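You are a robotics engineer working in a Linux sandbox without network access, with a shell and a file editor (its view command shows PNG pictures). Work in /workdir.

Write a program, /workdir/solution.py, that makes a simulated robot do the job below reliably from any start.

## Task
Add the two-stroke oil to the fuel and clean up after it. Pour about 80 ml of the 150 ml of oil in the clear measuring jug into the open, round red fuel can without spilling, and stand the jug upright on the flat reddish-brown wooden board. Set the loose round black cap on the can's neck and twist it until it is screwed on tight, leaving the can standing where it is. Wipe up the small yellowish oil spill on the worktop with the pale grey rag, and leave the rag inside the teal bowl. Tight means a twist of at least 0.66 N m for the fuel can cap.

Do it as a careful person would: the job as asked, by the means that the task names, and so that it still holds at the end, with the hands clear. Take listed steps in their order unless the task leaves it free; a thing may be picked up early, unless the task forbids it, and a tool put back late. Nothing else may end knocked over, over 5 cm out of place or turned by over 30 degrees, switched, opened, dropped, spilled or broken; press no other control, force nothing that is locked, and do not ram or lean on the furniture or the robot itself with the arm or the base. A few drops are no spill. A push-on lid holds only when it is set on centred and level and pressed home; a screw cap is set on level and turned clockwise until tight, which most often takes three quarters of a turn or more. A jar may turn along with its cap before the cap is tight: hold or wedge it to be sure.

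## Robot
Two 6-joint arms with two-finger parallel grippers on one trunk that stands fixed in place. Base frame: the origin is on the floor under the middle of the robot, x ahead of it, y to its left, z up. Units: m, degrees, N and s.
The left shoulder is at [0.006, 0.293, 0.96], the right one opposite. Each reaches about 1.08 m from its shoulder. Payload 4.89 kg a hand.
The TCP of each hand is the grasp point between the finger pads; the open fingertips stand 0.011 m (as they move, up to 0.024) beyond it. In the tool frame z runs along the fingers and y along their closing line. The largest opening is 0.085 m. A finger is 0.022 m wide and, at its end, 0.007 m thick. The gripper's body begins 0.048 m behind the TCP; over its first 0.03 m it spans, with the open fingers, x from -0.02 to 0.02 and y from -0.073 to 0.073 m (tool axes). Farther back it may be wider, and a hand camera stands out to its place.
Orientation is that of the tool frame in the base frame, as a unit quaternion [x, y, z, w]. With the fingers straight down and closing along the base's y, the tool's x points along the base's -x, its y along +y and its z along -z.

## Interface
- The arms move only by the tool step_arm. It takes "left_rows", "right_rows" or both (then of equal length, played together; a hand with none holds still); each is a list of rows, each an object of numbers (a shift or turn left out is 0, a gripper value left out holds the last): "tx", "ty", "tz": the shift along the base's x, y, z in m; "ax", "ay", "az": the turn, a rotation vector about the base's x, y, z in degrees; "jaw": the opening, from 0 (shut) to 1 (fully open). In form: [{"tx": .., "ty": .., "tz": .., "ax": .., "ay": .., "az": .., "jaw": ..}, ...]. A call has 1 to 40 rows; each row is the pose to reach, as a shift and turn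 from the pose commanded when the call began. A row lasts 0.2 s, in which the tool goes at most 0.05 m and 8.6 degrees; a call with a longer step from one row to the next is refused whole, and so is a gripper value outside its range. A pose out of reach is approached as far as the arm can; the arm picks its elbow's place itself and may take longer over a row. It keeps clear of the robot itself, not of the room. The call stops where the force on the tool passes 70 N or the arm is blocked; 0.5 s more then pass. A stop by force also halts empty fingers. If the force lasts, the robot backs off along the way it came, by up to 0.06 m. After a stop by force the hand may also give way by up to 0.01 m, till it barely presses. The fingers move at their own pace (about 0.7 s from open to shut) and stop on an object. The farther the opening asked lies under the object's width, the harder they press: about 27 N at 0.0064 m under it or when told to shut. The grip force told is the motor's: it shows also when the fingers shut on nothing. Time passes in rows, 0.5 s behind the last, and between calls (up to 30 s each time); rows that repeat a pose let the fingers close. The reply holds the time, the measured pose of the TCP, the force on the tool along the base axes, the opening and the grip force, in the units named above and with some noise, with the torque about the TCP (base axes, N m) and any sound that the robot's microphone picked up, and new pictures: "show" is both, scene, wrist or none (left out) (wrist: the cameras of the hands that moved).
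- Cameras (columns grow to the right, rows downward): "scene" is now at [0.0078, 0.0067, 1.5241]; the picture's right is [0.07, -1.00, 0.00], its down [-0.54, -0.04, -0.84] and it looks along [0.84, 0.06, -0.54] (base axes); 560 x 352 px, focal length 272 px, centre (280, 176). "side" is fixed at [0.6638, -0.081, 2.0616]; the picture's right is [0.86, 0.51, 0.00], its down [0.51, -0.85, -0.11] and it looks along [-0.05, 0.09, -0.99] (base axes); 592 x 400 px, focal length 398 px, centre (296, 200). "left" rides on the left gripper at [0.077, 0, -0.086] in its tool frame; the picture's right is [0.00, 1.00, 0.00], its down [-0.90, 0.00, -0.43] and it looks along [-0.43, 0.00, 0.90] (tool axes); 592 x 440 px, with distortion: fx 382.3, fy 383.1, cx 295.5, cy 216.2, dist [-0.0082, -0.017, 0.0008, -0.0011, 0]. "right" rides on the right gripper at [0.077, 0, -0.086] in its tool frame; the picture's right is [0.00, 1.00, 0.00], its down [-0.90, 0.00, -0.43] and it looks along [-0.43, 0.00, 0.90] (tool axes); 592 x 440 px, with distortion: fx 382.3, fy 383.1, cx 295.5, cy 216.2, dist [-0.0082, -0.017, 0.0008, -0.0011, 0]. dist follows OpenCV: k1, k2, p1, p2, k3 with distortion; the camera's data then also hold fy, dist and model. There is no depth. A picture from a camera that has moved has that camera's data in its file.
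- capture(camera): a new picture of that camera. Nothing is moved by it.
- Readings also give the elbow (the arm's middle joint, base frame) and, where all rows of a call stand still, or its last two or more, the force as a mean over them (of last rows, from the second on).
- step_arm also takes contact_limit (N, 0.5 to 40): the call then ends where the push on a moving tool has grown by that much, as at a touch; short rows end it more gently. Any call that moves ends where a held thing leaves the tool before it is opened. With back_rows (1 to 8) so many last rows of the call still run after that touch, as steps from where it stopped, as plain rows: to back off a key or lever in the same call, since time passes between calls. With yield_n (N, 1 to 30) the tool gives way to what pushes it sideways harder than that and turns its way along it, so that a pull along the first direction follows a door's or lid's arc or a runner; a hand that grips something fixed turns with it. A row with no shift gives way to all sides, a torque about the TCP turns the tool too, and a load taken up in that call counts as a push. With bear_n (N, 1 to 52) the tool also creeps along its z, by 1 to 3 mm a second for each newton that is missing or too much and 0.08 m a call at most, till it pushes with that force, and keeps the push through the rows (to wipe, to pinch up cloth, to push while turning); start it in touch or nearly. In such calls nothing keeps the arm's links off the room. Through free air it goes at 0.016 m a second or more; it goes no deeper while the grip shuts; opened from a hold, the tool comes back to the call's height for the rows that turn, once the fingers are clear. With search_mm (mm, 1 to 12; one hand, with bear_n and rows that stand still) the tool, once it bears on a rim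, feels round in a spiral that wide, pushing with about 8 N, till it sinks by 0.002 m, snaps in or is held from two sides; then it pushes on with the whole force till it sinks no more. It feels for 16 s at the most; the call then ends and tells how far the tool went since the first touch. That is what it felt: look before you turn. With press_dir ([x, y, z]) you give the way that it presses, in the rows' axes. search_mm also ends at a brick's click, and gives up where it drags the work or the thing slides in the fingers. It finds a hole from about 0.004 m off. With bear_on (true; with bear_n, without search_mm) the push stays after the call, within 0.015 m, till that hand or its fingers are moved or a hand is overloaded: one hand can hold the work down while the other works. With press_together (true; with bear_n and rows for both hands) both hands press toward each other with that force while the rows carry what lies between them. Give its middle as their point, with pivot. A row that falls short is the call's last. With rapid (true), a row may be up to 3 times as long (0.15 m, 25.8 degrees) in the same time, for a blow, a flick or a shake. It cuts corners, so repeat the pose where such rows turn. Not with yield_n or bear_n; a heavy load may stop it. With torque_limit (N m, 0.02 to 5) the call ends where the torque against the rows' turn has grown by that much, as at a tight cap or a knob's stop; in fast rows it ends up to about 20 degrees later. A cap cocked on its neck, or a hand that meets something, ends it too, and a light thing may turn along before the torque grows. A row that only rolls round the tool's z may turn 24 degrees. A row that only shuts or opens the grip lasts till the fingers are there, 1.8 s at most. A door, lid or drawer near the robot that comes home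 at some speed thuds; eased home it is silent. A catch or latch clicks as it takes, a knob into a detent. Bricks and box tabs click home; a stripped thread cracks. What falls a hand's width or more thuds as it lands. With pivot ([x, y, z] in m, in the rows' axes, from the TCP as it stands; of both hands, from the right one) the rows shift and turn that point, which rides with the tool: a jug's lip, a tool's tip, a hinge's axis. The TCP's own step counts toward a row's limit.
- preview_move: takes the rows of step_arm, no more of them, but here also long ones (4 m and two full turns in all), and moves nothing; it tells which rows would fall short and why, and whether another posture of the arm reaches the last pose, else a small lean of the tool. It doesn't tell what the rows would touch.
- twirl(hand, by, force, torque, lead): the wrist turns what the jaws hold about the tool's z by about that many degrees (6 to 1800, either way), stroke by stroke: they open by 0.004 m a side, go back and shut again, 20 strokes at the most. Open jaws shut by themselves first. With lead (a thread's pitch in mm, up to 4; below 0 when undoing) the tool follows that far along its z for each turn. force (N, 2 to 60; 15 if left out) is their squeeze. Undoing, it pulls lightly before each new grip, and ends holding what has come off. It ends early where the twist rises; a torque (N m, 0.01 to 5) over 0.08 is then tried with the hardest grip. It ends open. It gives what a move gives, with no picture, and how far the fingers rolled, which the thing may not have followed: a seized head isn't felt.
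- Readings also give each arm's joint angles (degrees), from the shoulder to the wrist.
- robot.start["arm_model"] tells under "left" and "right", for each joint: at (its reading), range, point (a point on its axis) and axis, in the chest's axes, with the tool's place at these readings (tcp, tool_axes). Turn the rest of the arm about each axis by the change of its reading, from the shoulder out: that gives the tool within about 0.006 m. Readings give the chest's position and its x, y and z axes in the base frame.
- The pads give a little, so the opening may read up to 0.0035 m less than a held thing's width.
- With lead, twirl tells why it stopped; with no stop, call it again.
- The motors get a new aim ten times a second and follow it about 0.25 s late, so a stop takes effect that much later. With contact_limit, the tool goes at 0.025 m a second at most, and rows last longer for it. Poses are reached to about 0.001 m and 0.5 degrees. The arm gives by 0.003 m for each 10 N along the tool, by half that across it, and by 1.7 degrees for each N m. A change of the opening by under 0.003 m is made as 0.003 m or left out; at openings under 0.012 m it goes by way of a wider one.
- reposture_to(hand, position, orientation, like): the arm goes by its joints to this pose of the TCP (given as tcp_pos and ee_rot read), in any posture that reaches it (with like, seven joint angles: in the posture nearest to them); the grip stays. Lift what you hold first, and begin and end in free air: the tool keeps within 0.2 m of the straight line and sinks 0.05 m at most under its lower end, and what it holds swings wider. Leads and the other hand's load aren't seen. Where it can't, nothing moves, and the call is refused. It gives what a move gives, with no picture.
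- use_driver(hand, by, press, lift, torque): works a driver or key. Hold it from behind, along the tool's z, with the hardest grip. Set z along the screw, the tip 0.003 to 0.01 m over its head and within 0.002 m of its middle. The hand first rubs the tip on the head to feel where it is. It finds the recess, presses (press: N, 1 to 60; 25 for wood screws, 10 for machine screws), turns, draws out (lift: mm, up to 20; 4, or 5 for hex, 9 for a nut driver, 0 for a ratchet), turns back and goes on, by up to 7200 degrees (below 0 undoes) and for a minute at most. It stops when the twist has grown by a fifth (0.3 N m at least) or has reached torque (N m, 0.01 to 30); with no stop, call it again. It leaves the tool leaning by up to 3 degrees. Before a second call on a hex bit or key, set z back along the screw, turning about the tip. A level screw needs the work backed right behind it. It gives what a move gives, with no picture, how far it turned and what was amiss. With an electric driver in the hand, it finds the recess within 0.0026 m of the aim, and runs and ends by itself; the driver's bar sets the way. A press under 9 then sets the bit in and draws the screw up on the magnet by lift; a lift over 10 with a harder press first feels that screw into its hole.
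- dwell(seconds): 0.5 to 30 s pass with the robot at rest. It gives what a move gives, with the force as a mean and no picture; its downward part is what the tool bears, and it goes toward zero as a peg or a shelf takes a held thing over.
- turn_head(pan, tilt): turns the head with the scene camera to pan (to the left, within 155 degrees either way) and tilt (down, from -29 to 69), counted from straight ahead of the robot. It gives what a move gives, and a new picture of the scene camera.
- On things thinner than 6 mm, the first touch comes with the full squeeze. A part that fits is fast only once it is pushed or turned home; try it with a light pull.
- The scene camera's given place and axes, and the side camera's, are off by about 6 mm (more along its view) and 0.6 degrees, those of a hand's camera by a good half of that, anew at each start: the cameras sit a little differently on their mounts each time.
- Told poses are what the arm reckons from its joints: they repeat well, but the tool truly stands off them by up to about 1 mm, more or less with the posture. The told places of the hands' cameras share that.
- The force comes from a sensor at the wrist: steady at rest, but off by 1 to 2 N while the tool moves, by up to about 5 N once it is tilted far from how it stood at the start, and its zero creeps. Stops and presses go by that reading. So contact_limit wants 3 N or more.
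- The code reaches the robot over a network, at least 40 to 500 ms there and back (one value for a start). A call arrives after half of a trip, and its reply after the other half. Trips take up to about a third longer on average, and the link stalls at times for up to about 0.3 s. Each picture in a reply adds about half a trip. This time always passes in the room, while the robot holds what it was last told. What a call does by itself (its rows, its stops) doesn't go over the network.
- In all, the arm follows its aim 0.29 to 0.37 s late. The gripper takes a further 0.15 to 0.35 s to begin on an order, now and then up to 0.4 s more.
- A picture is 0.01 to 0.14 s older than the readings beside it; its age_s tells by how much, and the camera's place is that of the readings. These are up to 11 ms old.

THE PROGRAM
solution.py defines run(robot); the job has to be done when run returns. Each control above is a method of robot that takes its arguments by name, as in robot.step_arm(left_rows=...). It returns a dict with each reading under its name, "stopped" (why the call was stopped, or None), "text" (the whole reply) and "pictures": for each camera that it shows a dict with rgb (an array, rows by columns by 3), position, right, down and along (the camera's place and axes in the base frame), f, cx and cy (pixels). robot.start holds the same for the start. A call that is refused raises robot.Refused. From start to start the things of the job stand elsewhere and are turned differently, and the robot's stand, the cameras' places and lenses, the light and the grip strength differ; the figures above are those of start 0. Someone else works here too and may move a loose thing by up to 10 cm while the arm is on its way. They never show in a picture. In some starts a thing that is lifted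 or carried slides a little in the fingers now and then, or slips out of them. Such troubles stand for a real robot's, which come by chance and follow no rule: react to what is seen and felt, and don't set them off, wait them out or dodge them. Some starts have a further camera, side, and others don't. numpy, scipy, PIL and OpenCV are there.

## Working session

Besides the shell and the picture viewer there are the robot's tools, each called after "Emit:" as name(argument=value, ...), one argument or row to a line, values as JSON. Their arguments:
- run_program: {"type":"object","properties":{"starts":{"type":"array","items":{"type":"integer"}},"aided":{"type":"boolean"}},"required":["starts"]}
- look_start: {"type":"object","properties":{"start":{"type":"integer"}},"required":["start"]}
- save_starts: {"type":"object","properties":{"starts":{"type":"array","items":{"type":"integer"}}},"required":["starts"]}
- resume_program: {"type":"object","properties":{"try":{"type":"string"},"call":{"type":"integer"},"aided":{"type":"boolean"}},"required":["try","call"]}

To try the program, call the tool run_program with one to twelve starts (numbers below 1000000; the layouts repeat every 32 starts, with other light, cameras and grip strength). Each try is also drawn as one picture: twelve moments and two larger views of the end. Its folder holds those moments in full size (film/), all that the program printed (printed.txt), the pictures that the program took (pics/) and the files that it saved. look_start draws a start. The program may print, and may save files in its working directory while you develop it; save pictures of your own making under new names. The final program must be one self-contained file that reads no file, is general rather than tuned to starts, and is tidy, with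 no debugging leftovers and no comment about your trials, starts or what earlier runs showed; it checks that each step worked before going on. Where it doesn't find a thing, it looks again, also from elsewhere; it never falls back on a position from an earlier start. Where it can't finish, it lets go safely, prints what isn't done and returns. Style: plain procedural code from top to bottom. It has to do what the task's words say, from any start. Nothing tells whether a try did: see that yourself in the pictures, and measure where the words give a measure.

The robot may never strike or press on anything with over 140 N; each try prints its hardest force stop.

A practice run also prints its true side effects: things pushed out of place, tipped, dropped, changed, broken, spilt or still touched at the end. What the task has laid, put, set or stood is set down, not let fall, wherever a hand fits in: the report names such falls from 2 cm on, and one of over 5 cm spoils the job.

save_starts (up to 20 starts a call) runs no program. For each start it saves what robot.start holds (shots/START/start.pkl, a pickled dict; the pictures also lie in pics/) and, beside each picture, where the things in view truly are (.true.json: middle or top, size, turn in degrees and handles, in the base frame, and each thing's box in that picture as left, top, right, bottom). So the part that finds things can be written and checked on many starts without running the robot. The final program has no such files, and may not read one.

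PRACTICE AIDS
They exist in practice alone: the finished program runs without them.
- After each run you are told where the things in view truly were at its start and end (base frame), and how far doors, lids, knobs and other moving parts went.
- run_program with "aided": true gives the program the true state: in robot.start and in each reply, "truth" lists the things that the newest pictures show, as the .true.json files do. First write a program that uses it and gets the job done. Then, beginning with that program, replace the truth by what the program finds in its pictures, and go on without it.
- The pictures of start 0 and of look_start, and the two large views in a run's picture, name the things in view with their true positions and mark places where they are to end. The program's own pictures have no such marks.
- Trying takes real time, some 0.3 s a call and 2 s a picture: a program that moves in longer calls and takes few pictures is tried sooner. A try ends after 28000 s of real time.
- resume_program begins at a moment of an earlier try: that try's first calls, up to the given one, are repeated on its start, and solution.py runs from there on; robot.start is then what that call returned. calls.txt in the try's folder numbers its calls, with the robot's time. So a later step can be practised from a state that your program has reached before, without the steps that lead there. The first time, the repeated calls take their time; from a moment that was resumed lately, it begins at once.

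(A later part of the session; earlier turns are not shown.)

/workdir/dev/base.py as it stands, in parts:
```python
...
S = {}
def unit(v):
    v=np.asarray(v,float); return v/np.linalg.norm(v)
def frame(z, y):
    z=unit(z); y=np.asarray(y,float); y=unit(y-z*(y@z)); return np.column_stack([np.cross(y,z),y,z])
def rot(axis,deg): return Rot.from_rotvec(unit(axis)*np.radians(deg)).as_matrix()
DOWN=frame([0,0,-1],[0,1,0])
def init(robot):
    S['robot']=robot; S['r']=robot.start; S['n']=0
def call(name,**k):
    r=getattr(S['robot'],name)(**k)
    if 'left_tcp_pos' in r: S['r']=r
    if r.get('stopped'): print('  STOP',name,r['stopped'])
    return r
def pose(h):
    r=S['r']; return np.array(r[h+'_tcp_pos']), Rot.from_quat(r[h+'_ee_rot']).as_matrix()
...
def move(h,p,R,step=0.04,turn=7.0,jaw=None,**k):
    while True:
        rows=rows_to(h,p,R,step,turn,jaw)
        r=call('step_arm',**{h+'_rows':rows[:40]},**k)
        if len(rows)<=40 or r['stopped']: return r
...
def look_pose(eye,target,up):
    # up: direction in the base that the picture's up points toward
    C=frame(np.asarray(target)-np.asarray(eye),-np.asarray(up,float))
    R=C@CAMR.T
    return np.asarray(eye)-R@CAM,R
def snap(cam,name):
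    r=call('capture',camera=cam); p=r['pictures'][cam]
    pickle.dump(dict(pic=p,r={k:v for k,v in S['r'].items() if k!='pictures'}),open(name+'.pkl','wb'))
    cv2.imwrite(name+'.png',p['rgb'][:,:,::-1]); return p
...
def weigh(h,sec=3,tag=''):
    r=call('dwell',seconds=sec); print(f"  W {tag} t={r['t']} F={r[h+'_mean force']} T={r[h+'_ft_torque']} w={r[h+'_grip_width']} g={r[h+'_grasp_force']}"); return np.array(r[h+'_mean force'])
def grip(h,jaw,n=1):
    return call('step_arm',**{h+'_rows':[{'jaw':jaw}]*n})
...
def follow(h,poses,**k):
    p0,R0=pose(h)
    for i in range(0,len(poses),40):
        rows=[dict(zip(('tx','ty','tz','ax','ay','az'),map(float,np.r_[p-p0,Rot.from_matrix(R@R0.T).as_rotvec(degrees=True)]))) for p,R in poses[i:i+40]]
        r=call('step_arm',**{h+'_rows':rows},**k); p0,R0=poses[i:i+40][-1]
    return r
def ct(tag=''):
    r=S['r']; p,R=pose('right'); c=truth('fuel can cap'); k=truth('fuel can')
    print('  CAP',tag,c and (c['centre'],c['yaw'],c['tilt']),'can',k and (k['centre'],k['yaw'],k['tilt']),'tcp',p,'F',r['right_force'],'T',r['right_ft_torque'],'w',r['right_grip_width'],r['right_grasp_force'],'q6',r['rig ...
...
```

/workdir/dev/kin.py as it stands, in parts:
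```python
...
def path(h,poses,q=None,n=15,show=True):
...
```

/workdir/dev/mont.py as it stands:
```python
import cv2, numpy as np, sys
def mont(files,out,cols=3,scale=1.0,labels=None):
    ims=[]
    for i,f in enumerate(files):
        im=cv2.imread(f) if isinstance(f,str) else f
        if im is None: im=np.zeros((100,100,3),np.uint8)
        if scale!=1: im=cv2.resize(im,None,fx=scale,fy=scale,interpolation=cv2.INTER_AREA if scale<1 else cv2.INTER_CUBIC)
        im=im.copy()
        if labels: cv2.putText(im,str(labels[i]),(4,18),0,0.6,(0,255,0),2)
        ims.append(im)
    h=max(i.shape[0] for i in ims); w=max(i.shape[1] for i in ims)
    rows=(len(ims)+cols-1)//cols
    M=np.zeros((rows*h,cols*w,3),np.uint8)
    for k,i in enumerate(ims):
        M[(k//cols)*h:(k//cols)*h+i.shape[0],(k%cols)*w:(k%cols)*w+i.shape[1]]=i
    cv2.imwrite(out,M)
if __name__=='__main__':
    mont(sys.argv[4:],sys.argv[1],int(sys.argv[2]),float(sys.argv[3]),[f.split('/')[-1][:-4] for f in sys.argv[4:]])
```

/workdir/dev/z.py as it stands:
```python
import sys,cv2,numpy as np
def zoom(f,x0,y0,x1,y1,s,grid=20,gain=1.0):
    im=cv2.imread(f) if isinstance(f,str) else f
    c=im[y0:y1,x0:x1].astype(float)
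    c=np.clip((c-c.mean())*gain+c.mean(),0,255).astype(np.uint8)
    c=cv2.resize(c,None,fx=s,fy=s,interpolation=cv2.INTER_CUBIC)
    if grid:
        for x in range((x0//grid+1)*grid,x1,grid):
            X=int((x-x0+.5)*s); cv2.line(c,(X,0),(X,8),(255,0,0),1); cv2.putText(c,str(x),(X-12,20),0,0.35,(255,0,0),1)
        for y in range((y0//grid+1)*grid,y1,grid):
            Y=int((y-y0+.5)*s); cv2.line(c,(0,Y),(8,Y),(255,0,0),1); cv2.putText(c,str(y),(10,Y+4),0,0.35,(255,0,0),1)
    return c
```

Emit:
run_program(
  starts=[0],
  aided=true,
)

```text
start 0: the program ran to its end; ended at 63 s after 46 calls; force stops 0; side effects: fuel can/cap is still touched; picture: runs/007_start0/film.png
truly, at the start (base frame, m): measuring jug middle [0.54, 0.055, 1.012], turned -90.0 degrees; fuel can middle [0.57, -0.15, 1.04], turned -90.0 degrees; cedar plaque middle [0.77, -0.21, 0.949], turned -90.0 degrees; shop rag middle [0.747, 0.353, 0.944], its own corners [[0.68, 0.423, 0.941], [0.679, 0.416, 0.942], [0.679, 0.412, 0.944], [0.688, 0.417, 0.946]], 29% lying open; water pan top [0.8, 0.09, 0.944], turned -90.0 degrees
truly, at the end (base frame, m): measuring jug middle [0.54, 0.055, 1.012], turned -90.0 degrees; fuel can middle [0.569, -0.15, 1.04], turned 71.0 degrees; cedar plaque middle [0.77, -0.21, 0.949], turned -90.0 degrees; shop rag middle [0.747, 0.353, 0.944], its own corners [[0.68, 0.423, 0.941], [0.679, 0.416, 0.942], [0.679, 0.412, 0.944], [0.688, 0.417, 0.946]], 29% lying open; water pan top [0.8, 0.09, 0.944], turned -90.0 degrees; fuel can cap middle [0.569, -0.15, 1.151], turned -89.0 degrees; water pan middle [0.8, 0.09, 0.968], turned -90.0 degrees; sanding block middle [0.75, -0.43, 0.955], turned 0.0 degrees
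  ["right joints allow a turn about the tool's z of: [100.0, -250.0]"]
  CAP 2 ([0.57, -0.15, 1.151], 180.0, 0) can ([0.57, -0.15, 1.04], -91.0, 0) tcp [ 0.5707 -0.1499  1.1649] F [-0.1, -1.1, 6.6] T [0.1, 0.04, 0.07] w 0.0655 26.7 q6 104.5
   ["right joints allow a turn about the tool's z of: [70.0, -280.0]"]
  CAP 3 ([0.57, -0.15, 1.151], 150.0, 0) can ([0.57, -0.15, 1.04], -91.0, 0) tcp [ 0.5706 -0.1501  1.1648] F [0.1, -1.0, 7.7] T [0.06, 0.04, 0.06] w 0.0655 26.3 q6 134.1
   ["right joints allow a turn about the tool's z of: [40.0, -310.0]"]
  CAP 4 ([0.57, -0.15, 1.151], 120.0, 0) can ([0.57, -0.15, 1.04], -91.0, 0) tcp [ 0.5705 -0.1504  1.1645] F [3.3, -0.5, 10.8] T [0.0, 0.14, 0.07] w 0.0655 26.3 q6 164.4
   ["right joints allow a turn about the tool's z of: [10.0, -340.0]"]
  CAP 5 ([0.57, -0.15, 1.151], 91.0, 0) can ([0.57, -0.15, 1.04], -111.0, 0) tcp [ 0.5698 -0.1501  1.1608] F [-0.2, -0.7, 8.9] T [0.02, -0.01, 0.28] w 0.0655 27.0 q6 44.1
   ["right joints allow a turn about the tool's z of: [130.0, -220.0]"]
  CAP 6 ([0.57, -0.149, 1.151], 60.0, 0) can ([0.57, -0.149, 1.04], -140.0, 0) tcp [ 0.5699 -0.1498  1.1607] F [-1.5, -1.0, 9.8] T [0.14, -0.04, 0.26] w 0.0655 26.9 q6 74.5
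   ["right joints allow a turn about the tool's z of: [100.0, -250.0]"]
  CAP 7 ([0.57, -0.15, 1.151], 30.0, 0) can ([0.57, -0.15, 1.04], -170.0, 0) tcp [ 0.57   -0.1503  1.1607] F [0.0, -0.9, 8.7] T [0.07, -0.01, 0.27] w 0.0655 26.3 q6 104.4
   ["right joints allow a turn about the tool's z of: [70.0, -280.0]"]
  CAP 8 ([0.57, -0.15, 1.151], 0.0, 0) can ([0.57, -0.15, 1.04], 160.0, 0) tcp [ 0.5703 -0.1502  1.1607] F [0.8, 1.1, 7.7] T [0.05, -0.02, 0.16] w 0.0655 26.8 q6 134.3
   ["right joints allow a turn about the tool's z of: [40.0, -310.0]"]
  CAP 9 ([0.57, -0.149, 1.151], -30.0, 0) can ([0.57, -0.149, 1.04], 130.0, 0) tcp [ 0.5698 -0.1499  1.1607] F [-0.8, -0.6, 7.9] T [0.05, -0.05, 0.26] w 0.0655 27.1 q6 164.3
   ["right joints allow a turn about the tool's z of: [10.0, -340.0]"]
  CAP 10 ([0.569, -0.149, 1.151], -59.0, 0) can ([0.569, -0.149, 1.04], 101.0, 0) tcp [ 0.5695 -0.1497  1.1593] F [0.3, -0.8, 11.2] T [0.1, 0.06, 0.31] w 0.0655 27.0 q6 44.1
   ["right joints allow a turn about the tool's z of: [130.0, -220.0]"]
  CAP 11 ([0.569, -0.15, 1.151], -89.0, 0) can ([0.569, -0.15, 1.04], 71.0, 0) tcp [ 0.5696 -0.15    1.1593] F [-0.2, -1.3, 10.0] T [0.17, -0.03, 0.29] w 0.0655 26.9 q6 74.3
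   ["right joints allow a turn about the tool's z of: [100.0, -250.0]"]
```

```bash
cd /workdir/runs/007_start0; head -12 printed.txt | cut -c1-230; cd ../../dev; python3 -c "
from z import *; from mont import mont
d='../runs/007_start0/'
ims=[zoom(d+f'{n}.png',180,110,410,330,2.4) for n in ('side0','side2','s6')]+[cv2.imread(d+n+'.png') for n in ('at','held','over')]
mont(ims,'m.png',3,1,['side0','side2','s6','at','held','over'])"
```

```text
  CAP at ([0.55, -0.33, 0.95], -90.0, 0) can ([0.57, -0.15, 1.04], -90.0, 0) tcp [ 0.5498 -0.3301  0.9632] F [-0.2, -0.5, 0.5] T [0.06, -0.05, 0.01] w 0.0853 0.0 q6 -5.2
  CAP held ([0.55, -0.33, 0.95], -90.0, 0) can ([0.57, -0.15, 1.04], -90.0, 0) tcp [ 0.5498 -0.3301  0.9634] F [0.0, -0.5, 0.8] T [0.04, -0.02, 0.02] w 0.0655 27.1 q6 -5.1
  CAP up ([0.551, -0.329, 1.187], -89.0, 0) can ([0.57, -0.15, 1.04], -90.0, 0) tcp [ 0.5502 -0.3295  1.2003] F [-0.3, -0.8, -0.5] T [0.1, -0.06, -0.01] w 0.0655 26.6 q6 -5.5
  CAP over ([0.57, -0.149, 1.176], -90.0, 0) can ([0.57, -0.15, 1.04], -90.0, 0) tcp [ 0.5697 -0.1499  1.1893] F [-0.8, -0.8, 0.1] T [0.12, -0.13, -0.01] w 0.0655 26.6 q6 14.6
  STOP step_arm stopped in row 8 (right hand): the force on the tool changed by as much as was asked; the commanded pose now lies on the row's line, as far along as the tool got
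  CAP down ([0.57, -0.15, 1.153], -90.0, 0) can ([0.57, -0.15, 1.04], -90.0, 0) tcp [ 0.57   -0.1499  1.166 ] F [0.8, 1.0, 0.9] T [-0.08, 0.07, 0.01] w 0.0655 26.5 q6 14.7
   ["right joints allow a turn about the tool's z of: [160.0, -190.0]", "stopped in row 8 (right hand): the force on the tool changed by as much as was asked; the commanded pose now lies on the row's line, as far along as the tool
  CAP 0 ([0.57, -0.15, 1.152], -120.0, 0) can ([0.57, -0.15, 1.04], -91.0, 0) tcp [ 0.5703 -0.1501  1.1656] F [0.3, 0.4, 8.6] T [-0.26, 0.08, 0.07] w 0.0655 26.6 q6 44.4
   ["right joints allow a turn about the tool's z of: [130.0, -220.0]"]
  CAP 1 ([0.57, -0.15, 1.152], -150.0, 0) can ([0.57, -0.15, 1.04], -91.0, 0) tcp [ 0.5705 -0.15    1.1652] F [1.0, 0.3, 8.8] T [-0.25, 0.18, 0.07] w 0.0655 27.0 q6 74.3
   ["right joints allow a turn about the tool's z of: [100.0, -250.0]"]
  CAP 2 ([0.57, -0.15, 1.151], 180.0, 0) can ([0.57, -0.15, 1.04], -91.0, 0) tcp [ 0.5707 -0.1499  1.1649] F [-0.1, -1.1, 6.6] T [0.1, 0.04, 0.07] w 0.0655 26.7 q6 104.5
```

View /workdir/dev/m.png

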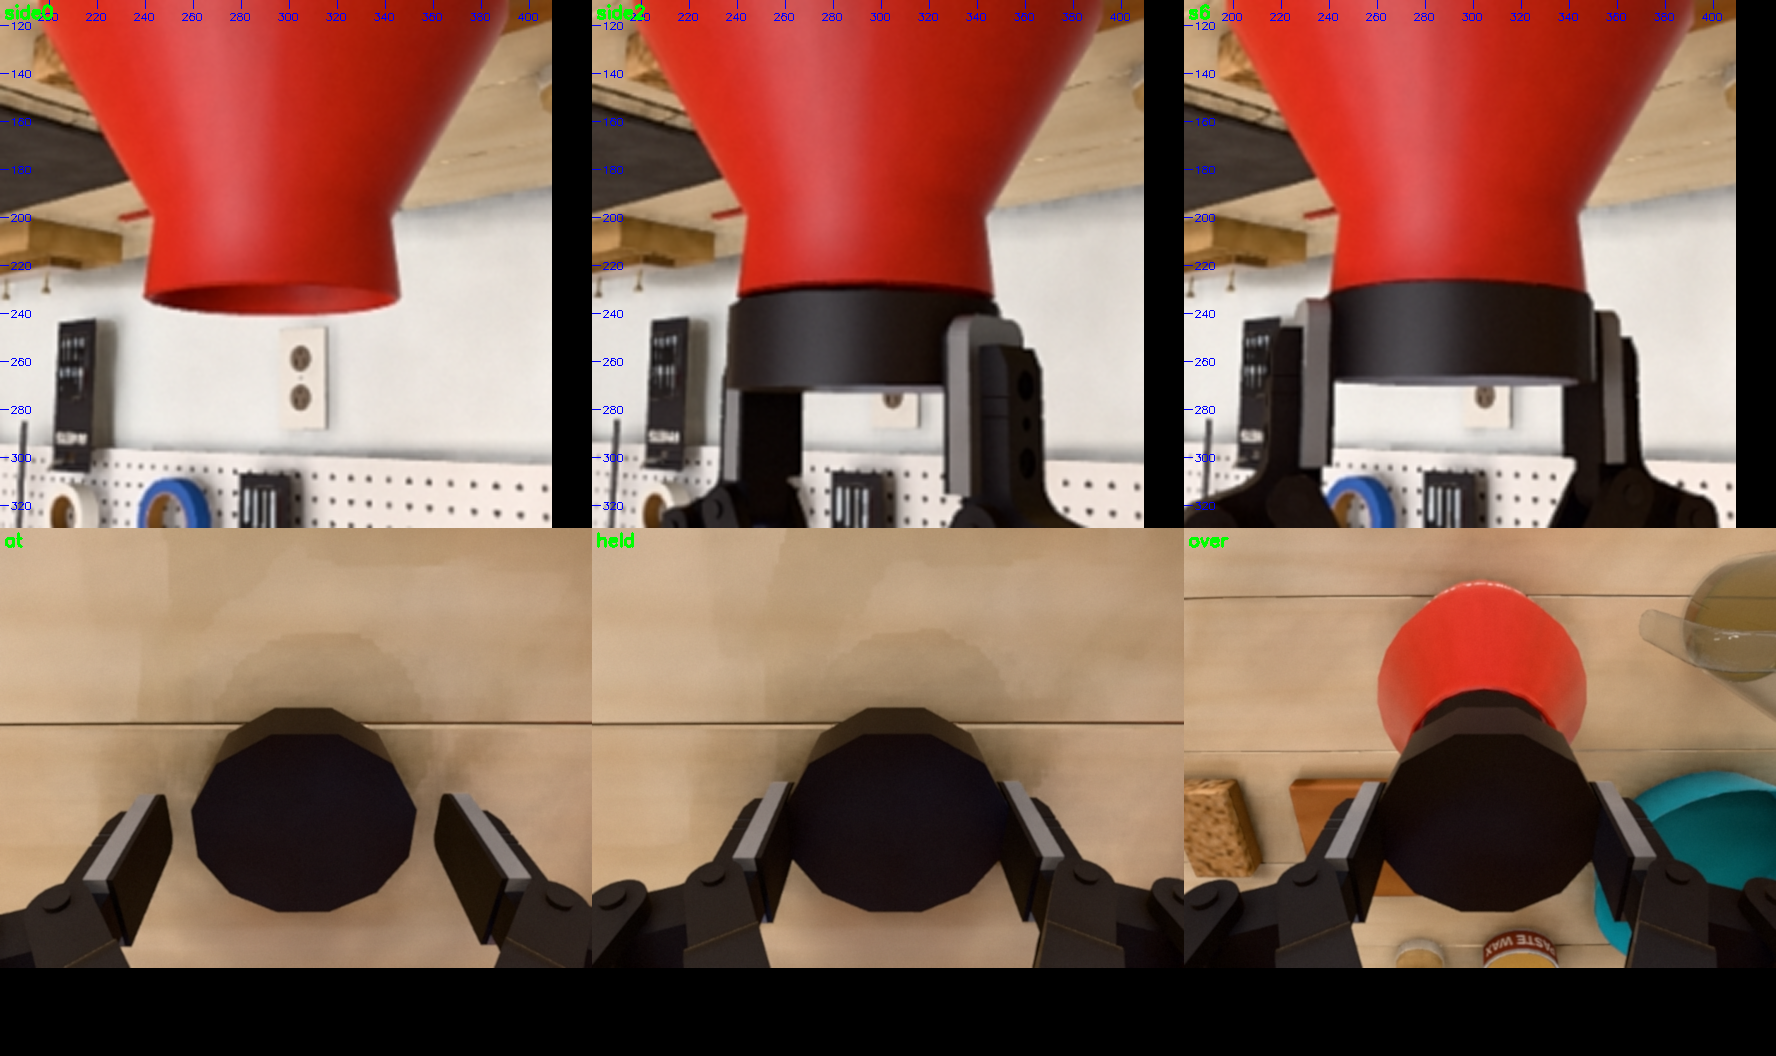

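```bash
cd /workdir; cat > solution.py <<'E'
import sys; sys.path.insert(0,'/workdir/dev')
from base import *
def run(robot):
    init(robot)
    h='right'
    C=np.array([0.57,-0.15,1.14])
    d=unit([0.75,-0.66,0]); a=np.radians(10); z=d*np.cos(a)+np.array([0,0,-np.sin(a)])
    G=frame(z,np.cross([0,0,1],d)); P=C+[0,0,-0.016]
    move('left',P-0.12*z+[0,0,0.08],G); move('left',P-0.08*z,G); snap('left','pre')
    move('left',P,G,step=0.01,contact_limit=6); grip('left',0); r=S['r']; print([ (k,v) for k,v in r.items() if k.startswith('left')])
    snap('left','hold')
    R0=rot([0,0,1],120)@DOWN
    move(h,[0.55,-0.33,1.25],R0); move(h,[0.55,-0.33,1.0],R0); move(h,[0.55,-0.33,0.963],R0,step=0.01,contact_limit=6)
    grip(h,0)
    move(h,[0.55,-0.33,1.25],R0)
    move(h,C+[0,0,0.12],R0); snap(h,'over'); ct('over')
    move(h,C+[0,0,0.04],R0)
    r=move(h,C+[0,0,-0.01],R0,step=0.004,contact_limit=5); snap('left','side2'); ct('down')
    for i in range(20):
        n=6 if i<5 else 2
        r=call('step_arm',right_rows=[{'az':-5*k} for k in range(1,n+1)],bear_n=8,torque_limit=0.9); snap('scene','s%d'%i); ct(i); print('     L',r['left_force'],r['left_ft_torque'],r['left_grip_width'],[l for l in r['text'].split('\n') if 'sound' in l or 'heard' in l])
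        if r['stopped'] or r['right_ft_torque'][2]>0.85: break
    weigh(h,1); grip(h,1); ct('open'); p,R=pose(h); move(h,p+[0,0,0.1],R); snap('left','end'); ct('end')
    grip('left',1); move('left',P-0.1*z,G); move('left',[0.45,0.2,1.25],G); move('left',[0.6,0.35,1.2],DOWN)
    h='left'
    move(h,[0.747,0.353,0.985],DOWN,jaw=0.8)
    r=move(h,[0.747,0.353,0.93],DOWN,step=0.004,contact_limit=4); print(r['left_tcp_pos'],r['left_force']); snap(h,'r0')
    r=call('step_arm',left_rows=[{'jaw':0.8}]*4,bear_n=8); print(r['left_tcp_pos'],r['left_force'])
    r=call('step_arm',left_rows=[{'jaw':0}]*8,bear_n=8); print(r['left_tcp_pos'],r['left_force'],r['left_grip_width']); snap(h,'r1')
    p,R=pose(h); r=move(h,p+[0,0,0.15],R,step=0.02); print(r['left_tcp_pos'],r['left_force'],r['left_grip_width']); snap(h,'r2'); snap('scene','r2s')
    print([t for t in S['r']['truth'] if t['name']=='shop rag'])
    move(h,[0.555,0.35,1.1],R); move(h,[0.555,0.35,0.99],R,step=0.02)
    r=move(h,[0.555,0.35,0.93],DOWN,step=0.004,contact_limit=4); print(r['left_tcp_pos'],r['left_force']); snap('scene','r3s')
    rows=[{'tx':0.03*np.sin(t),'ty':0.03*np.sin(t/2)} for t in np.linspace(0,4*np.pi,37)[1:]]
    r=call('step_arm',left_rows=rows,bear_n=8); print(r['left_tcp_pos'],r['left_force'],r['left_grip_width']); snap('scene','r4s'); snap(h,'r4')
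    p,R=pose(h); move(h,p+[0,0,0.2],R,step=0.02); move(h,[0.75,0.2,1.16],R); snap('scene','r5s'); snap(h,'r5')
    print([t for t in S['r']['truth'] if t['name']=='shop rag'])
E
```

```text
(no output)
```

Emit:
run_program(
  starts=[0],
  aided=true,
)

```text
start 0: the program ran to its end; ended at 87 s after 58 calls; force stops 0; side effects: rag is still touched; picture: runs/008_start0/film.png
truly, at the start (base frame, m): measuring jug middle [0.54, 0.055, 1.012], turned -90.0 degrees; fuel can middle [0.57, -0.15, 1.04], turned -90.0 degrees; cedar plaque middle [0.77, -0.21, 0.949], turned -90.0 degrees; shop rag middle [0.747, 0.353, 0.944], its own corners [[0.68, 0.423, 0.941], [0.679, 0.416, 0.942], [0.679, 0.412, 0.944], [0.688, 0.417, 0.946]], 29% lying open; water pan top [0.8, 0.09, 0.944], turned -90.0 degrees
truly, at the end (base frame, m): measuring jug middle [0.56, 0.042, 1.012], turned -88.0 degrees; fuel can middle [0.568, -0.15, 1.04], turned -90.0 degrees; cedar plaque middle [0.77, -0.21, 0.949], turned -90.0 degrees; shop rag middle [0.762, 0.198, 1.109], its own corners [[0.801, 0.214, 0.982], [0.7, 0.216, 1.082], [0.693, 0.218, 1.089], [0.709, 0.221, 1.095]], 13% lying open; water pan top [0.8, 0.09, 0.944], turned -90.0 degrees; fuel can cap middle [0.568, -0.15, 1.151], turned 106.0 degrees; water pan middle [0.8, 0.09, 0.968], turned -90.0 degrees; drill chuck wheel middle [0.87, 0.446, 1.138], turned to -0.0 degrees (shut 0.0, open 360.0); drill trigger middle [0.87, 0.503, 1.089], slid to -0.0 (shut 0.0, open 0.008); pack release latch middle [0.87, 0.477, 1.004], turned to -0.0 degrees (shut 0.0, open 25.0); rafter square middle [1.065, 0.151, 0.946], turned -85.0 degrees; drill driver middle [0.87, 0.535, 1.077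], turned -90.0 degrees; hex bolt middle [1.028, 0.332, 0.949], turned -50.0 degrees; battery pack middle [0.87, 0.53, 0.964], turned -90.0 degrees; wax tin middle [0.97, -0.1, 0.956], turned -90.0 degrees
truly, parts that move: drill chuck wheel turns from 0 (shut) to 360 (open) degrees: -0 at the start, -0 to -0 on the way, -0 at the end; drill trigger slides from 0 (shut) to 8 (open) mm: -0 at the start, -0 to -0 on the way, -0 at the end; pack release latch turns from 0 (shut) to 25 (open) degrees: -0 at the start, -0 to -0 on the way, -0 at the end
1, 1.04], -90.0, 0) tcp [ 0.5695 -0.1512  1.1648] F [0.3, -4.7, 9.5] T [0.06, 0.11, 0.09] w 0.0655 26.6 q6 14.2
     L [1.2, 2.2, 3.8] [-0.11, 0.12, -0.36] 0.0623 []
  CAP 4 ([0.569, -0.151, 1.151], 120.0, 0) can ([0.569, -0.151, 1.04], -90.0, 0) tcp [ 0.5695 -0.1509  1.1644] F [-0.1, -4.3, 6.7] T [0.04, 0.04, 0.12] w 0.0655 27.0 q6 44.3
     L [2.2, 3.0, 3.3] [-0.22, 0.02, -0.53] 0.0626 []
  CAP 5 ([0.569, -0.151, 1.151], 112.0, 0) can ([0.569, -0.151, 1.04], -90.0, 0) tcp [ 0.5693 -0.1509  1.1643] F [-0.2, -4.8, 8.7] T [0.01, 0.08, 0.81] w 0.0655 27.0 q6 52.8
     L [1.9, 3.3, 3.4] [-0.21, 0.03, -0.68] 0.0626 []
  CAP 6 ([0.568, -0.15, 1.151], 104.0, 0) can ([0.568, -0.15, 1.04], -92.0, 0) tcp [ 0.5694 -0.1511  1.1639] F [-2.8, -4.7, 6.4] T [-0.14, 0.07, 0.91] w 0.0662 26.9 q6 62.6
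     L [1.7, 2.7, 3.2] [-0.24, 0.1, -1.07] 0.0626 []
  W  t=43.4 F=[-3.03, -4.55, 6.84] T=[-0.08, 0.04, 0.89] w=0.0662 g=26.5
  CAP open ([0.568, -0.15, 1.151], 105.0, 0) can ([0.568, -0.15, 1.04], -90.0, 0) tcp [ 0.5694 -0.1511  1.164 ] F [-0.4, -0.4, 0.3] T [0.05, -0.09, 0.01] w 0.0853 0.2 q6 62.6
  CAP end ([0.568, -0.15, 1.151], 106.0, 0) can ([0.568, -0.15, 1.04], -90.0, 0) tcp [ 0.5696 -0.15    1.2601] F [0.2, -0.8, 0.1] T [0.1, 0.02, -0.02] w 0.0853 0.0 q6 64.2
  STOP step_arm stopped in row 8 (left hand): the force on the tool changed by as much as was asked; the commanded pose now lies on the row's line, as far along as the tool got
[0.7473, 0.3534, 0.9625] [-0.4, 0.1, 2.4]
[0.7475, 0.3534, 0.9618] [-0.8, 1.1, 7.7]
[0.7473, 0.3538, 0.9713] [0.1, 1.8, 9.0] 0.0119
[0.7467, 0.3534, 1.1176] [-0.4, 0.1, -0.8] 0.0076
[{'name': 'shop rag', 'centre': [0.75, 0.352, 1.069], 'corners': [[0.812, 0.304, 1.065], [0.805, 0.392, 1.053], [0.683, 0.377, 1.051], [0.685, 0.319, 1.061]], 'top_z': 1.117, 'own_corners': [[0.732, 0.369, 0.969], [0.684, 0.374, 1.041], [0.683, 0.377, 1.051], [0.693, 0.379, 1.052]], 'lies_open': 0.13}]
  STOP step_arm stopped in row 4 (left hand): the force on the tool changed by as much as was asked; the commanded pose now lies on the row's line, as far along as the tool got
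[0.5552, 0.3497, 0.9857] [0.9, 0.0, 1.6]
[0.5545, 0.3494, 0.9739] [-3.9, -2.0, 8.5] 0.0076
[{'name': 'shop rag', 'centre': [0.762, 0.198, 1.109], 'corners': [[0.825, 0.233, 1.064], [0.693, 0.217, 1.089], [0.689, 0.173, 1.104], [0.81, 0.148, 1.111]], 'top_z': 1.161, 'own_corners': [[0.801, 0.214, 0.982], [0.7, 0.216, 1.082], [0.693, 0.217, 1.089], [0.709, 0.22, 1.095]], 'lies_open': 0.13}]
```

```bash
cd /workdir/runs/008_start0; head -8 printed.txt | cut -c1-420; python3 ../../dev/mont.py /workdir/dev/m.png 4 0.75 pre.png side2.png over.png s6.png r0.png r1.png r2.png r2s.png r4.png r4s.png r5.png r5s.png
```

```text
[('left_tcp_pos', [0.5701, -0.1503, 1.1271]), ('left_ee_rot', [0.271, 0.716, -0.228, 0.602]), ('left_force', [2.3, 0.5, 6.4]), ('left_mean force', [1.42, 0.91, 4.41]), ('left_ft_torque', [-0.07, 0.0, -0.14]), ('left_grip_width', 0.0652), ('left_grasp_force', 25.4), ('left_joint angles', [36.5, 28.7, 0.0, 103.5, 212.2, 85.0, -0.8]), ('left_elbow', [0.2201, 0.293, 1.3331]), ("left joints allow a turn about the tool's z
  CAP over ([0.57, -0.15, 1.246], -90.0, 0) can ([0.57, -0.151, 1.04], -90.0, 0) tcp [ 0.5702 -0.1497  1.2593] F [-0.2, -1.3, -0.2] T [0.17, -0.06, -0.01] w 0.0655 27.0 q6 -105.6
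  STOP step_arm stopped in row 6 (right hand): the force on the tool changed by as much as was asked; the commanded pose now lies on the row's line, as far along as the tool got
  CAP down ([0.57, -0.151, 1.152], -90.0, 0) can ([0.57, -0.151, 1.04], -90.0, 0) tcp [ 0.5694 -0.1513  1.1657] F [0.0, -1.6, 1.2] T [0.16, -0.06, 0.0] w 0.0655 26.8 q6 -105.6
  CAP 0 ([0.569, -0.151, 1.152], -120.0, 0) can ([0.569, -0.151, 1.04], -90.0, 0) tcp [ 0.5696 -0.1511  1.1654] F [0.0, -4.4, 6.2] T [0.05, -0.12, 0.06] w 0.0655 26.9 q6 -75.8
     L [1.5, 1.6, 3.8] [-0.01, 0.21, -0.14] 0.0623 []
  CAP 1 ([0.569, -0.151, 1.152], -150.0, 0) can ([0.569, -0.151, 1.04], -90.0, 0) tcp [ 0.5696 -0.1512  1.1654] F [0.4, -4.4, 6.7] T [0.08, 0.04, 0.07] w 0.0655 26.7 q6 -45.8
     L [1.4, 1.7, 3.7] [0.0, 0.18, -0.14] 0.0623 []
```

View /workdir/dev/m.png

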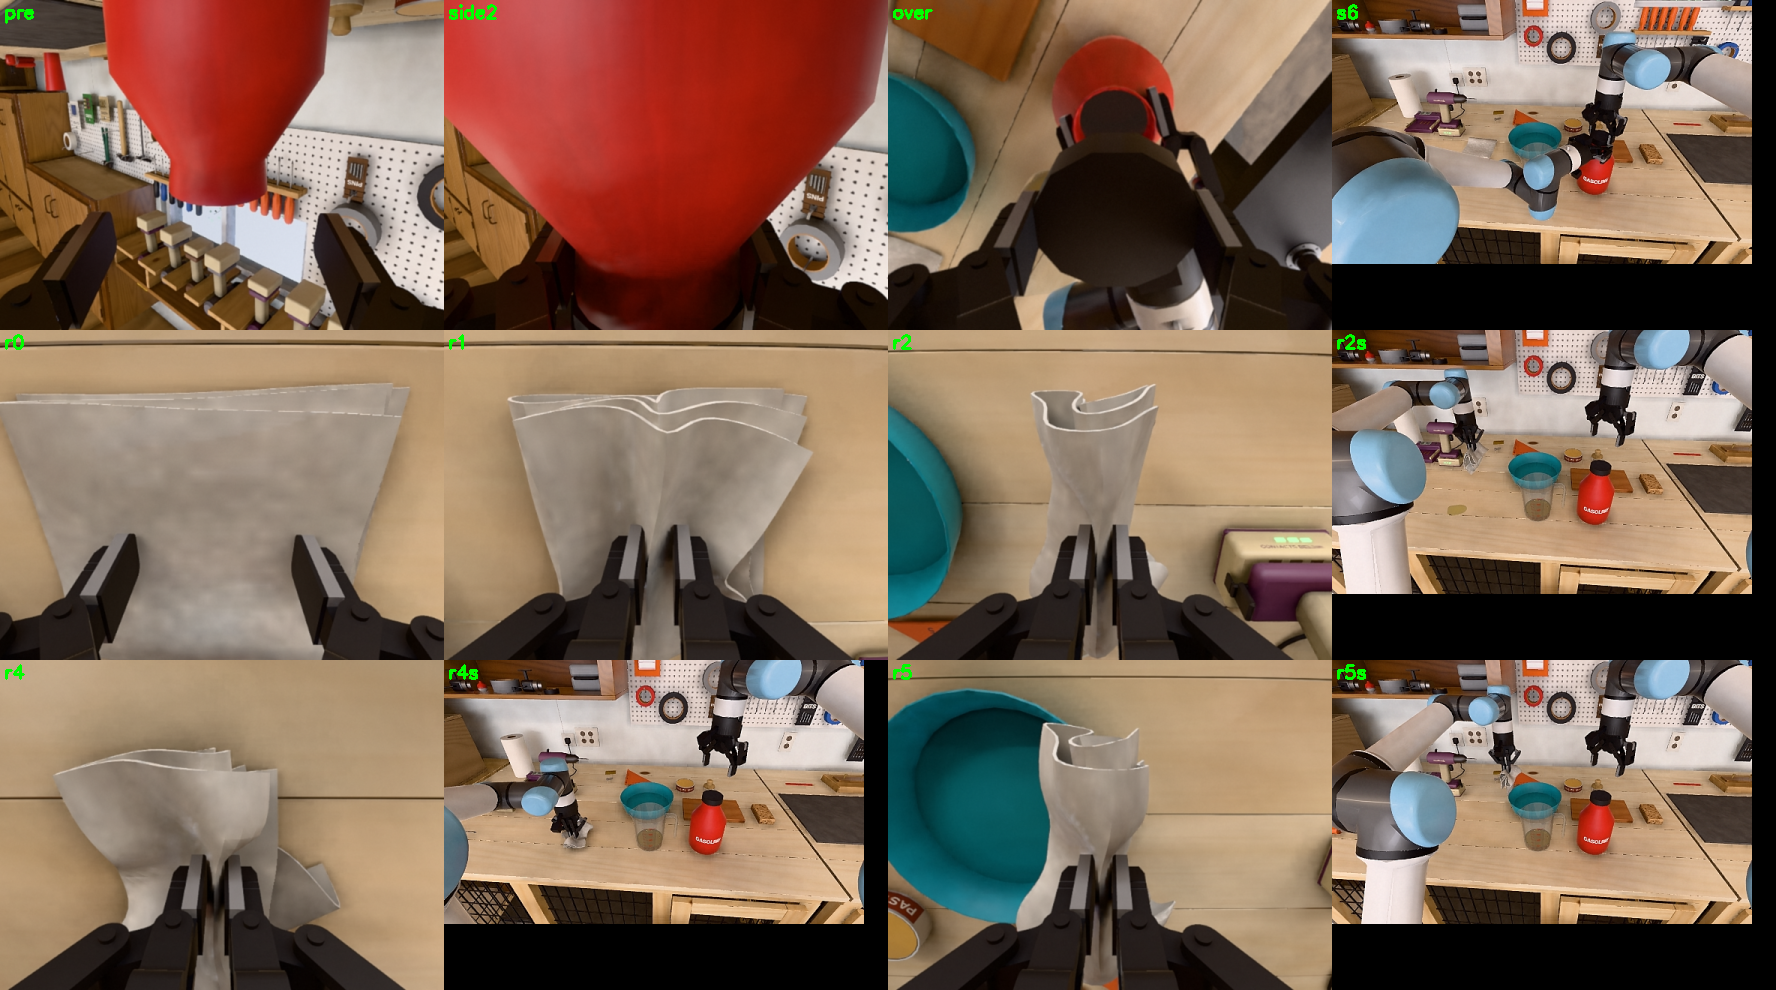

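```bash
cd /workdir; cat > dev/aided1.py <<'E'
import sys; sys.path.insert(0,'/workdir/dev')
from base import *
K={}
def upd(tag,cam='scene'):
    call('capture',camera=cam)
    for t in S['r']['truth']:
        n=t['name']
        if 'centre' in t and n in('measuring jug','fuel can','fuel can cap','shop rag','water pan','cedar plaque'):
            if n in K and n not in S.get('held',()) and np.linalg.norm(np.array(K[n]['centre'])-t['centre'])>0.006: print('MOVED',tag,n,K[n]['centre'],'->',t['centre'],K[n].get('yaw'),t.get('yaw'),'t',S['r']['t'])
            K[n]=t
def cen(n): return np.array(K[n]['centre'])
def inhand(n,h,tag):
    p,R=pose(h); v=R.T@(cen(n)-p)
    if ('ih'+n) in S and np.linalg.norm(v-S['ih'+n])>0.0025: print('SLID',tag,n,S['ih'+n].round(4),v.round(4),K[n].get('yaw'),K[n].get('tilt'),S['r'][h+'_grip_width'],'t',S['r']['t'])
    S['ih'+n]=v
def run(robot):
    init(robot); K.clear()
    for k in [k for k in S if k.startswith('ih')]: del S[k]
    h='right'; upd('start')
    def jug():
        t=K['measuring jug']; U=rot([0,0,1],t['yaw']+90)@[0,1,0]; return cen('measuring jug')*[1,1,0]+[0,0,0.94]+0.014*U,U
    J,U=jug()
    move('left',[0.5,J[1]+0.1,1.35],DOWN); move('left',*look_pose(J+[0,0,0.36],J,[-1,0,0])); upd('left over jug','left')
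    move('left',[0.45,J[1]+0.25,1.35],DOWN)
    def grasp():
        J,U=jug(); T=np.cross(U,[0,0,1]); a=np.radians(25); z=T*np.cos(a)+[0,0,-np.sin(a)]
        return J-0.0955*U+[0,0,0.095]-0.009*z, rot(T,3)@frame(z,U),z
    for d in (0.2,0.12,0.06,0.035):
        P,G,z=grasp(); move(h,P-d*z+[0,0,max(0,d-0.1)],G,jaw=0.27); upd('jug %s'%d,'right')
    P,G,z=grasp(); J,U=jug(); T=np.cross(U,[0,0,1])
    move(h,P,G,step=0.005,contact_limit=5); upd('at jug','right')
    grip(h,0); S['held']=['measuring jug']; upd('held','right'); inhand('measuring jug',h,'held')
    lip=J+0.0715*U+[0,0,0.145]
    def chk(tag): upd(tag,'right'); inhand('measuring jug',h,tag)
    move(h,P+[0,0,0.03],G,step=0.01); chk('lift')
    move(h,P+[0,0,0.23],G,step=0.02); chk('lift2')
    def at(th,L):
        Q=rot(T,-th); return L+Q@(P-lip),Q@G
    upd('pre can'); C=cen('fuel can')+[0,0,0.1]
    move(h,*at(0,C-0.03*U+[0,0,0.175]),step=0.025); chk('over')
    upd('over can'); C=cen('fuel can')+[0,0,0.1]
    L=C-0.005*U+[0,0,0.02]; off=-0.025*U+[0,0,0.155]
    follow(h,[at(th,L+off*(1-th/54)) for th in np.arange(2,55,2)]); chk('54'); upd('54')
    follow(h,[at(th,L) for th in np.r_[np.arange(56,69,2),np.arange(68.5,77.6,0.5)]]); call('dwell',seconds=3); chk('poured')
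    follow(h,[at(th,L) for th in np.arange(75,53,-2)]+[at(th,L+off*(1-th/54)) for th in np.arange(52,-1,-2)]); chk('up')
    B=cen('cedar plaque'); Q=rot([0,0,1],15+np.degrees(np.arctan2(U[0],U[1])))
    PB=B+[0,0,0.0095]+Q@(P-J)
    move(h,PB+[0,0,0.22],Q@G,step=0.025); chk('above board'); upd('above board')
    B=cen('cedar plaque'); PB=B+[0,0,0.0095]+Q@(P-J)
    move(h,PB+[0,0,0.02],Q@G,step=0.025); chk('low'); move(h,PB-[0,0,0.01],Q@G,step=0.002,contact_limit=4)
    grip(h,0.27); p,R=pose(h); move(h,p-0.07*R[:,2],R,step=0.015); upd('placed','right'); S['held']=[]
    move(h,p-0.07*R[:,2]+[0,0,0.2],R)
    move(h,[0.52,C[1]-0.18,1.25],DOWN,jaw=1); upd('capsearch','right')
    R0=rot([0,0,1],90)@DOWN
    for dz in (0.2,0.1,0.05):
        move(h,cen('fuel can cap')+[0,0,dz],R0); upd('cap %s'%dz,'right')
    R0=rot([0,0,1],90+((K['fuel can cap']['yaw']+15)%30-15))@DOWN
    move(h,cen('fuel can cap')+[0,0,0.013],R0,step=0.01,contact_limit=6); upd('at cap','right'); grip(h,0); S['held']=['fuel can cap']; upd('cap held','right'); inhand('fuel can cap',h,'held')
    p,R=pose(h); move(h,p+[0,0,0.28],R); upd('cap up','right'); inhand('fuel can cap',h,'up')
    upd('pre hold'); C=cen('fuel can')+[0,0,0.1]
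    d=unit([0.75,-0.66,0]); a=np.radians(10); z=d*np.cos(a)+np.array([0,0,-np.sin(a)])
    G=frame(z,np.cross([0,0,1],d)); P=C+[0,0,-0.015]
    move('left',P-0.12*z+[0,0,0.08],G); move('left',P-0.08*z,G); upd('hold','left'); C=cen('fuel can')+[0,0,0.1]; P=C+[0,0,-0.015]
    move('left',P,G,step=0.01,contact_limit=6); grip('left',0)
    move(h,C+[0,0,0.1],R0); upd('cap over','right'); inhand('fuel can cap',h,'over')
    p,R=pose(h); C=cen('fuel can')+[0,0,0.1]; o=(p-cen('fuel can cap'))*[1,1,0]
    move(h,C+o+[0,0,0.04],R0); move(h,C+o,R0,step=0.004,contact_limit=5)
    r=call('step_arm',right_rows=[{'az':-4*k} for k in range(1,34)],bear_n=8,torque_limit=0.6); tot=132
    while r['right_ft_torque'][2]<0.75 and tot<260:
        r=call('step_arm',right_rows=[{'az':-2*k} for k in range(1,4)],bear_n=8); tot+=6
    print('cap',tot,r['right_ft_torque'],r['right_grasp_force'])
    grip(h,1); p,R=pose(h); move(h,p+[0,0,0.12],R); upd('capped','right'); S['held']=[]
    grip('left',1); move('left',P-0.1*z,G); move('left',[0.45,C[1]+0.35,1.25],G); move('left',[0.6,C[1]+0.5,1.2],DOWN); upd('rag search','left')
    h='left'
    for dz in (0.15,0.08):
        move(h,cen('shop rag')+[0,0,dz],DOWN,jaw=0.8); upd('rag %s'%dz,h)
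    g=cen('shop rag'); move(h,g+[0,0,0.04],DOWN)
    move(h,g-[0,0,0.01],DOWN,step=0.004,contact_limit=4)
    call('step_arm',left_rows=[{'jaw':0.8}]*4,bear_n=12); r=call('step_arm',left_rows=[{'jaw':0}]*8,bear_n=12); S['held']=['shop rag']
    p,R=pose(h); r=move(h,p+[0,0,0.2],R,step=0.02); upd('rag up',h); print('rag',r['left_grip_width'],cen('shop rag')-pose(h)[0],K['shop rag']['own_corners'])
    sp=np.array([0.555,C[1]+0.5,0.94])
    move(h,sp+[0,0,0.2],R); move(h,sp+[0,0,0.05],R,step=0.02)
    r=move(h,sp,DOWN,step=0.004,contact_limit=4)
    rows=[{'tx':0.03*np.sin(t),'ty':0.03*np.sin(t/2)} for t in np.linspace(0,4*np.pi,37)[1:]]
    r=call('step_arm',left_rows=rows,bear_n=8)
    p,R=pose(h); move(h,p+[0,0,0.26],R,step=0.02); upd('wiped'); B=cen('water pan'); move(h,B+[0,0,0.26],R); upd('over bowl',h); print('rag',S['r']['left_grip_width'],cen('shop rag')-pose(h)[0])
    B=cen('water pan'); move(h,B+[0,0,0.04],R,step=0.015); grip(h,0.7); move(h,B+[0,0,0.25],R,step=0.02); upd('end',h); print(K['shop rag'])
E
cp dev/aided1.py solution.py
```

```text
(no output)
```

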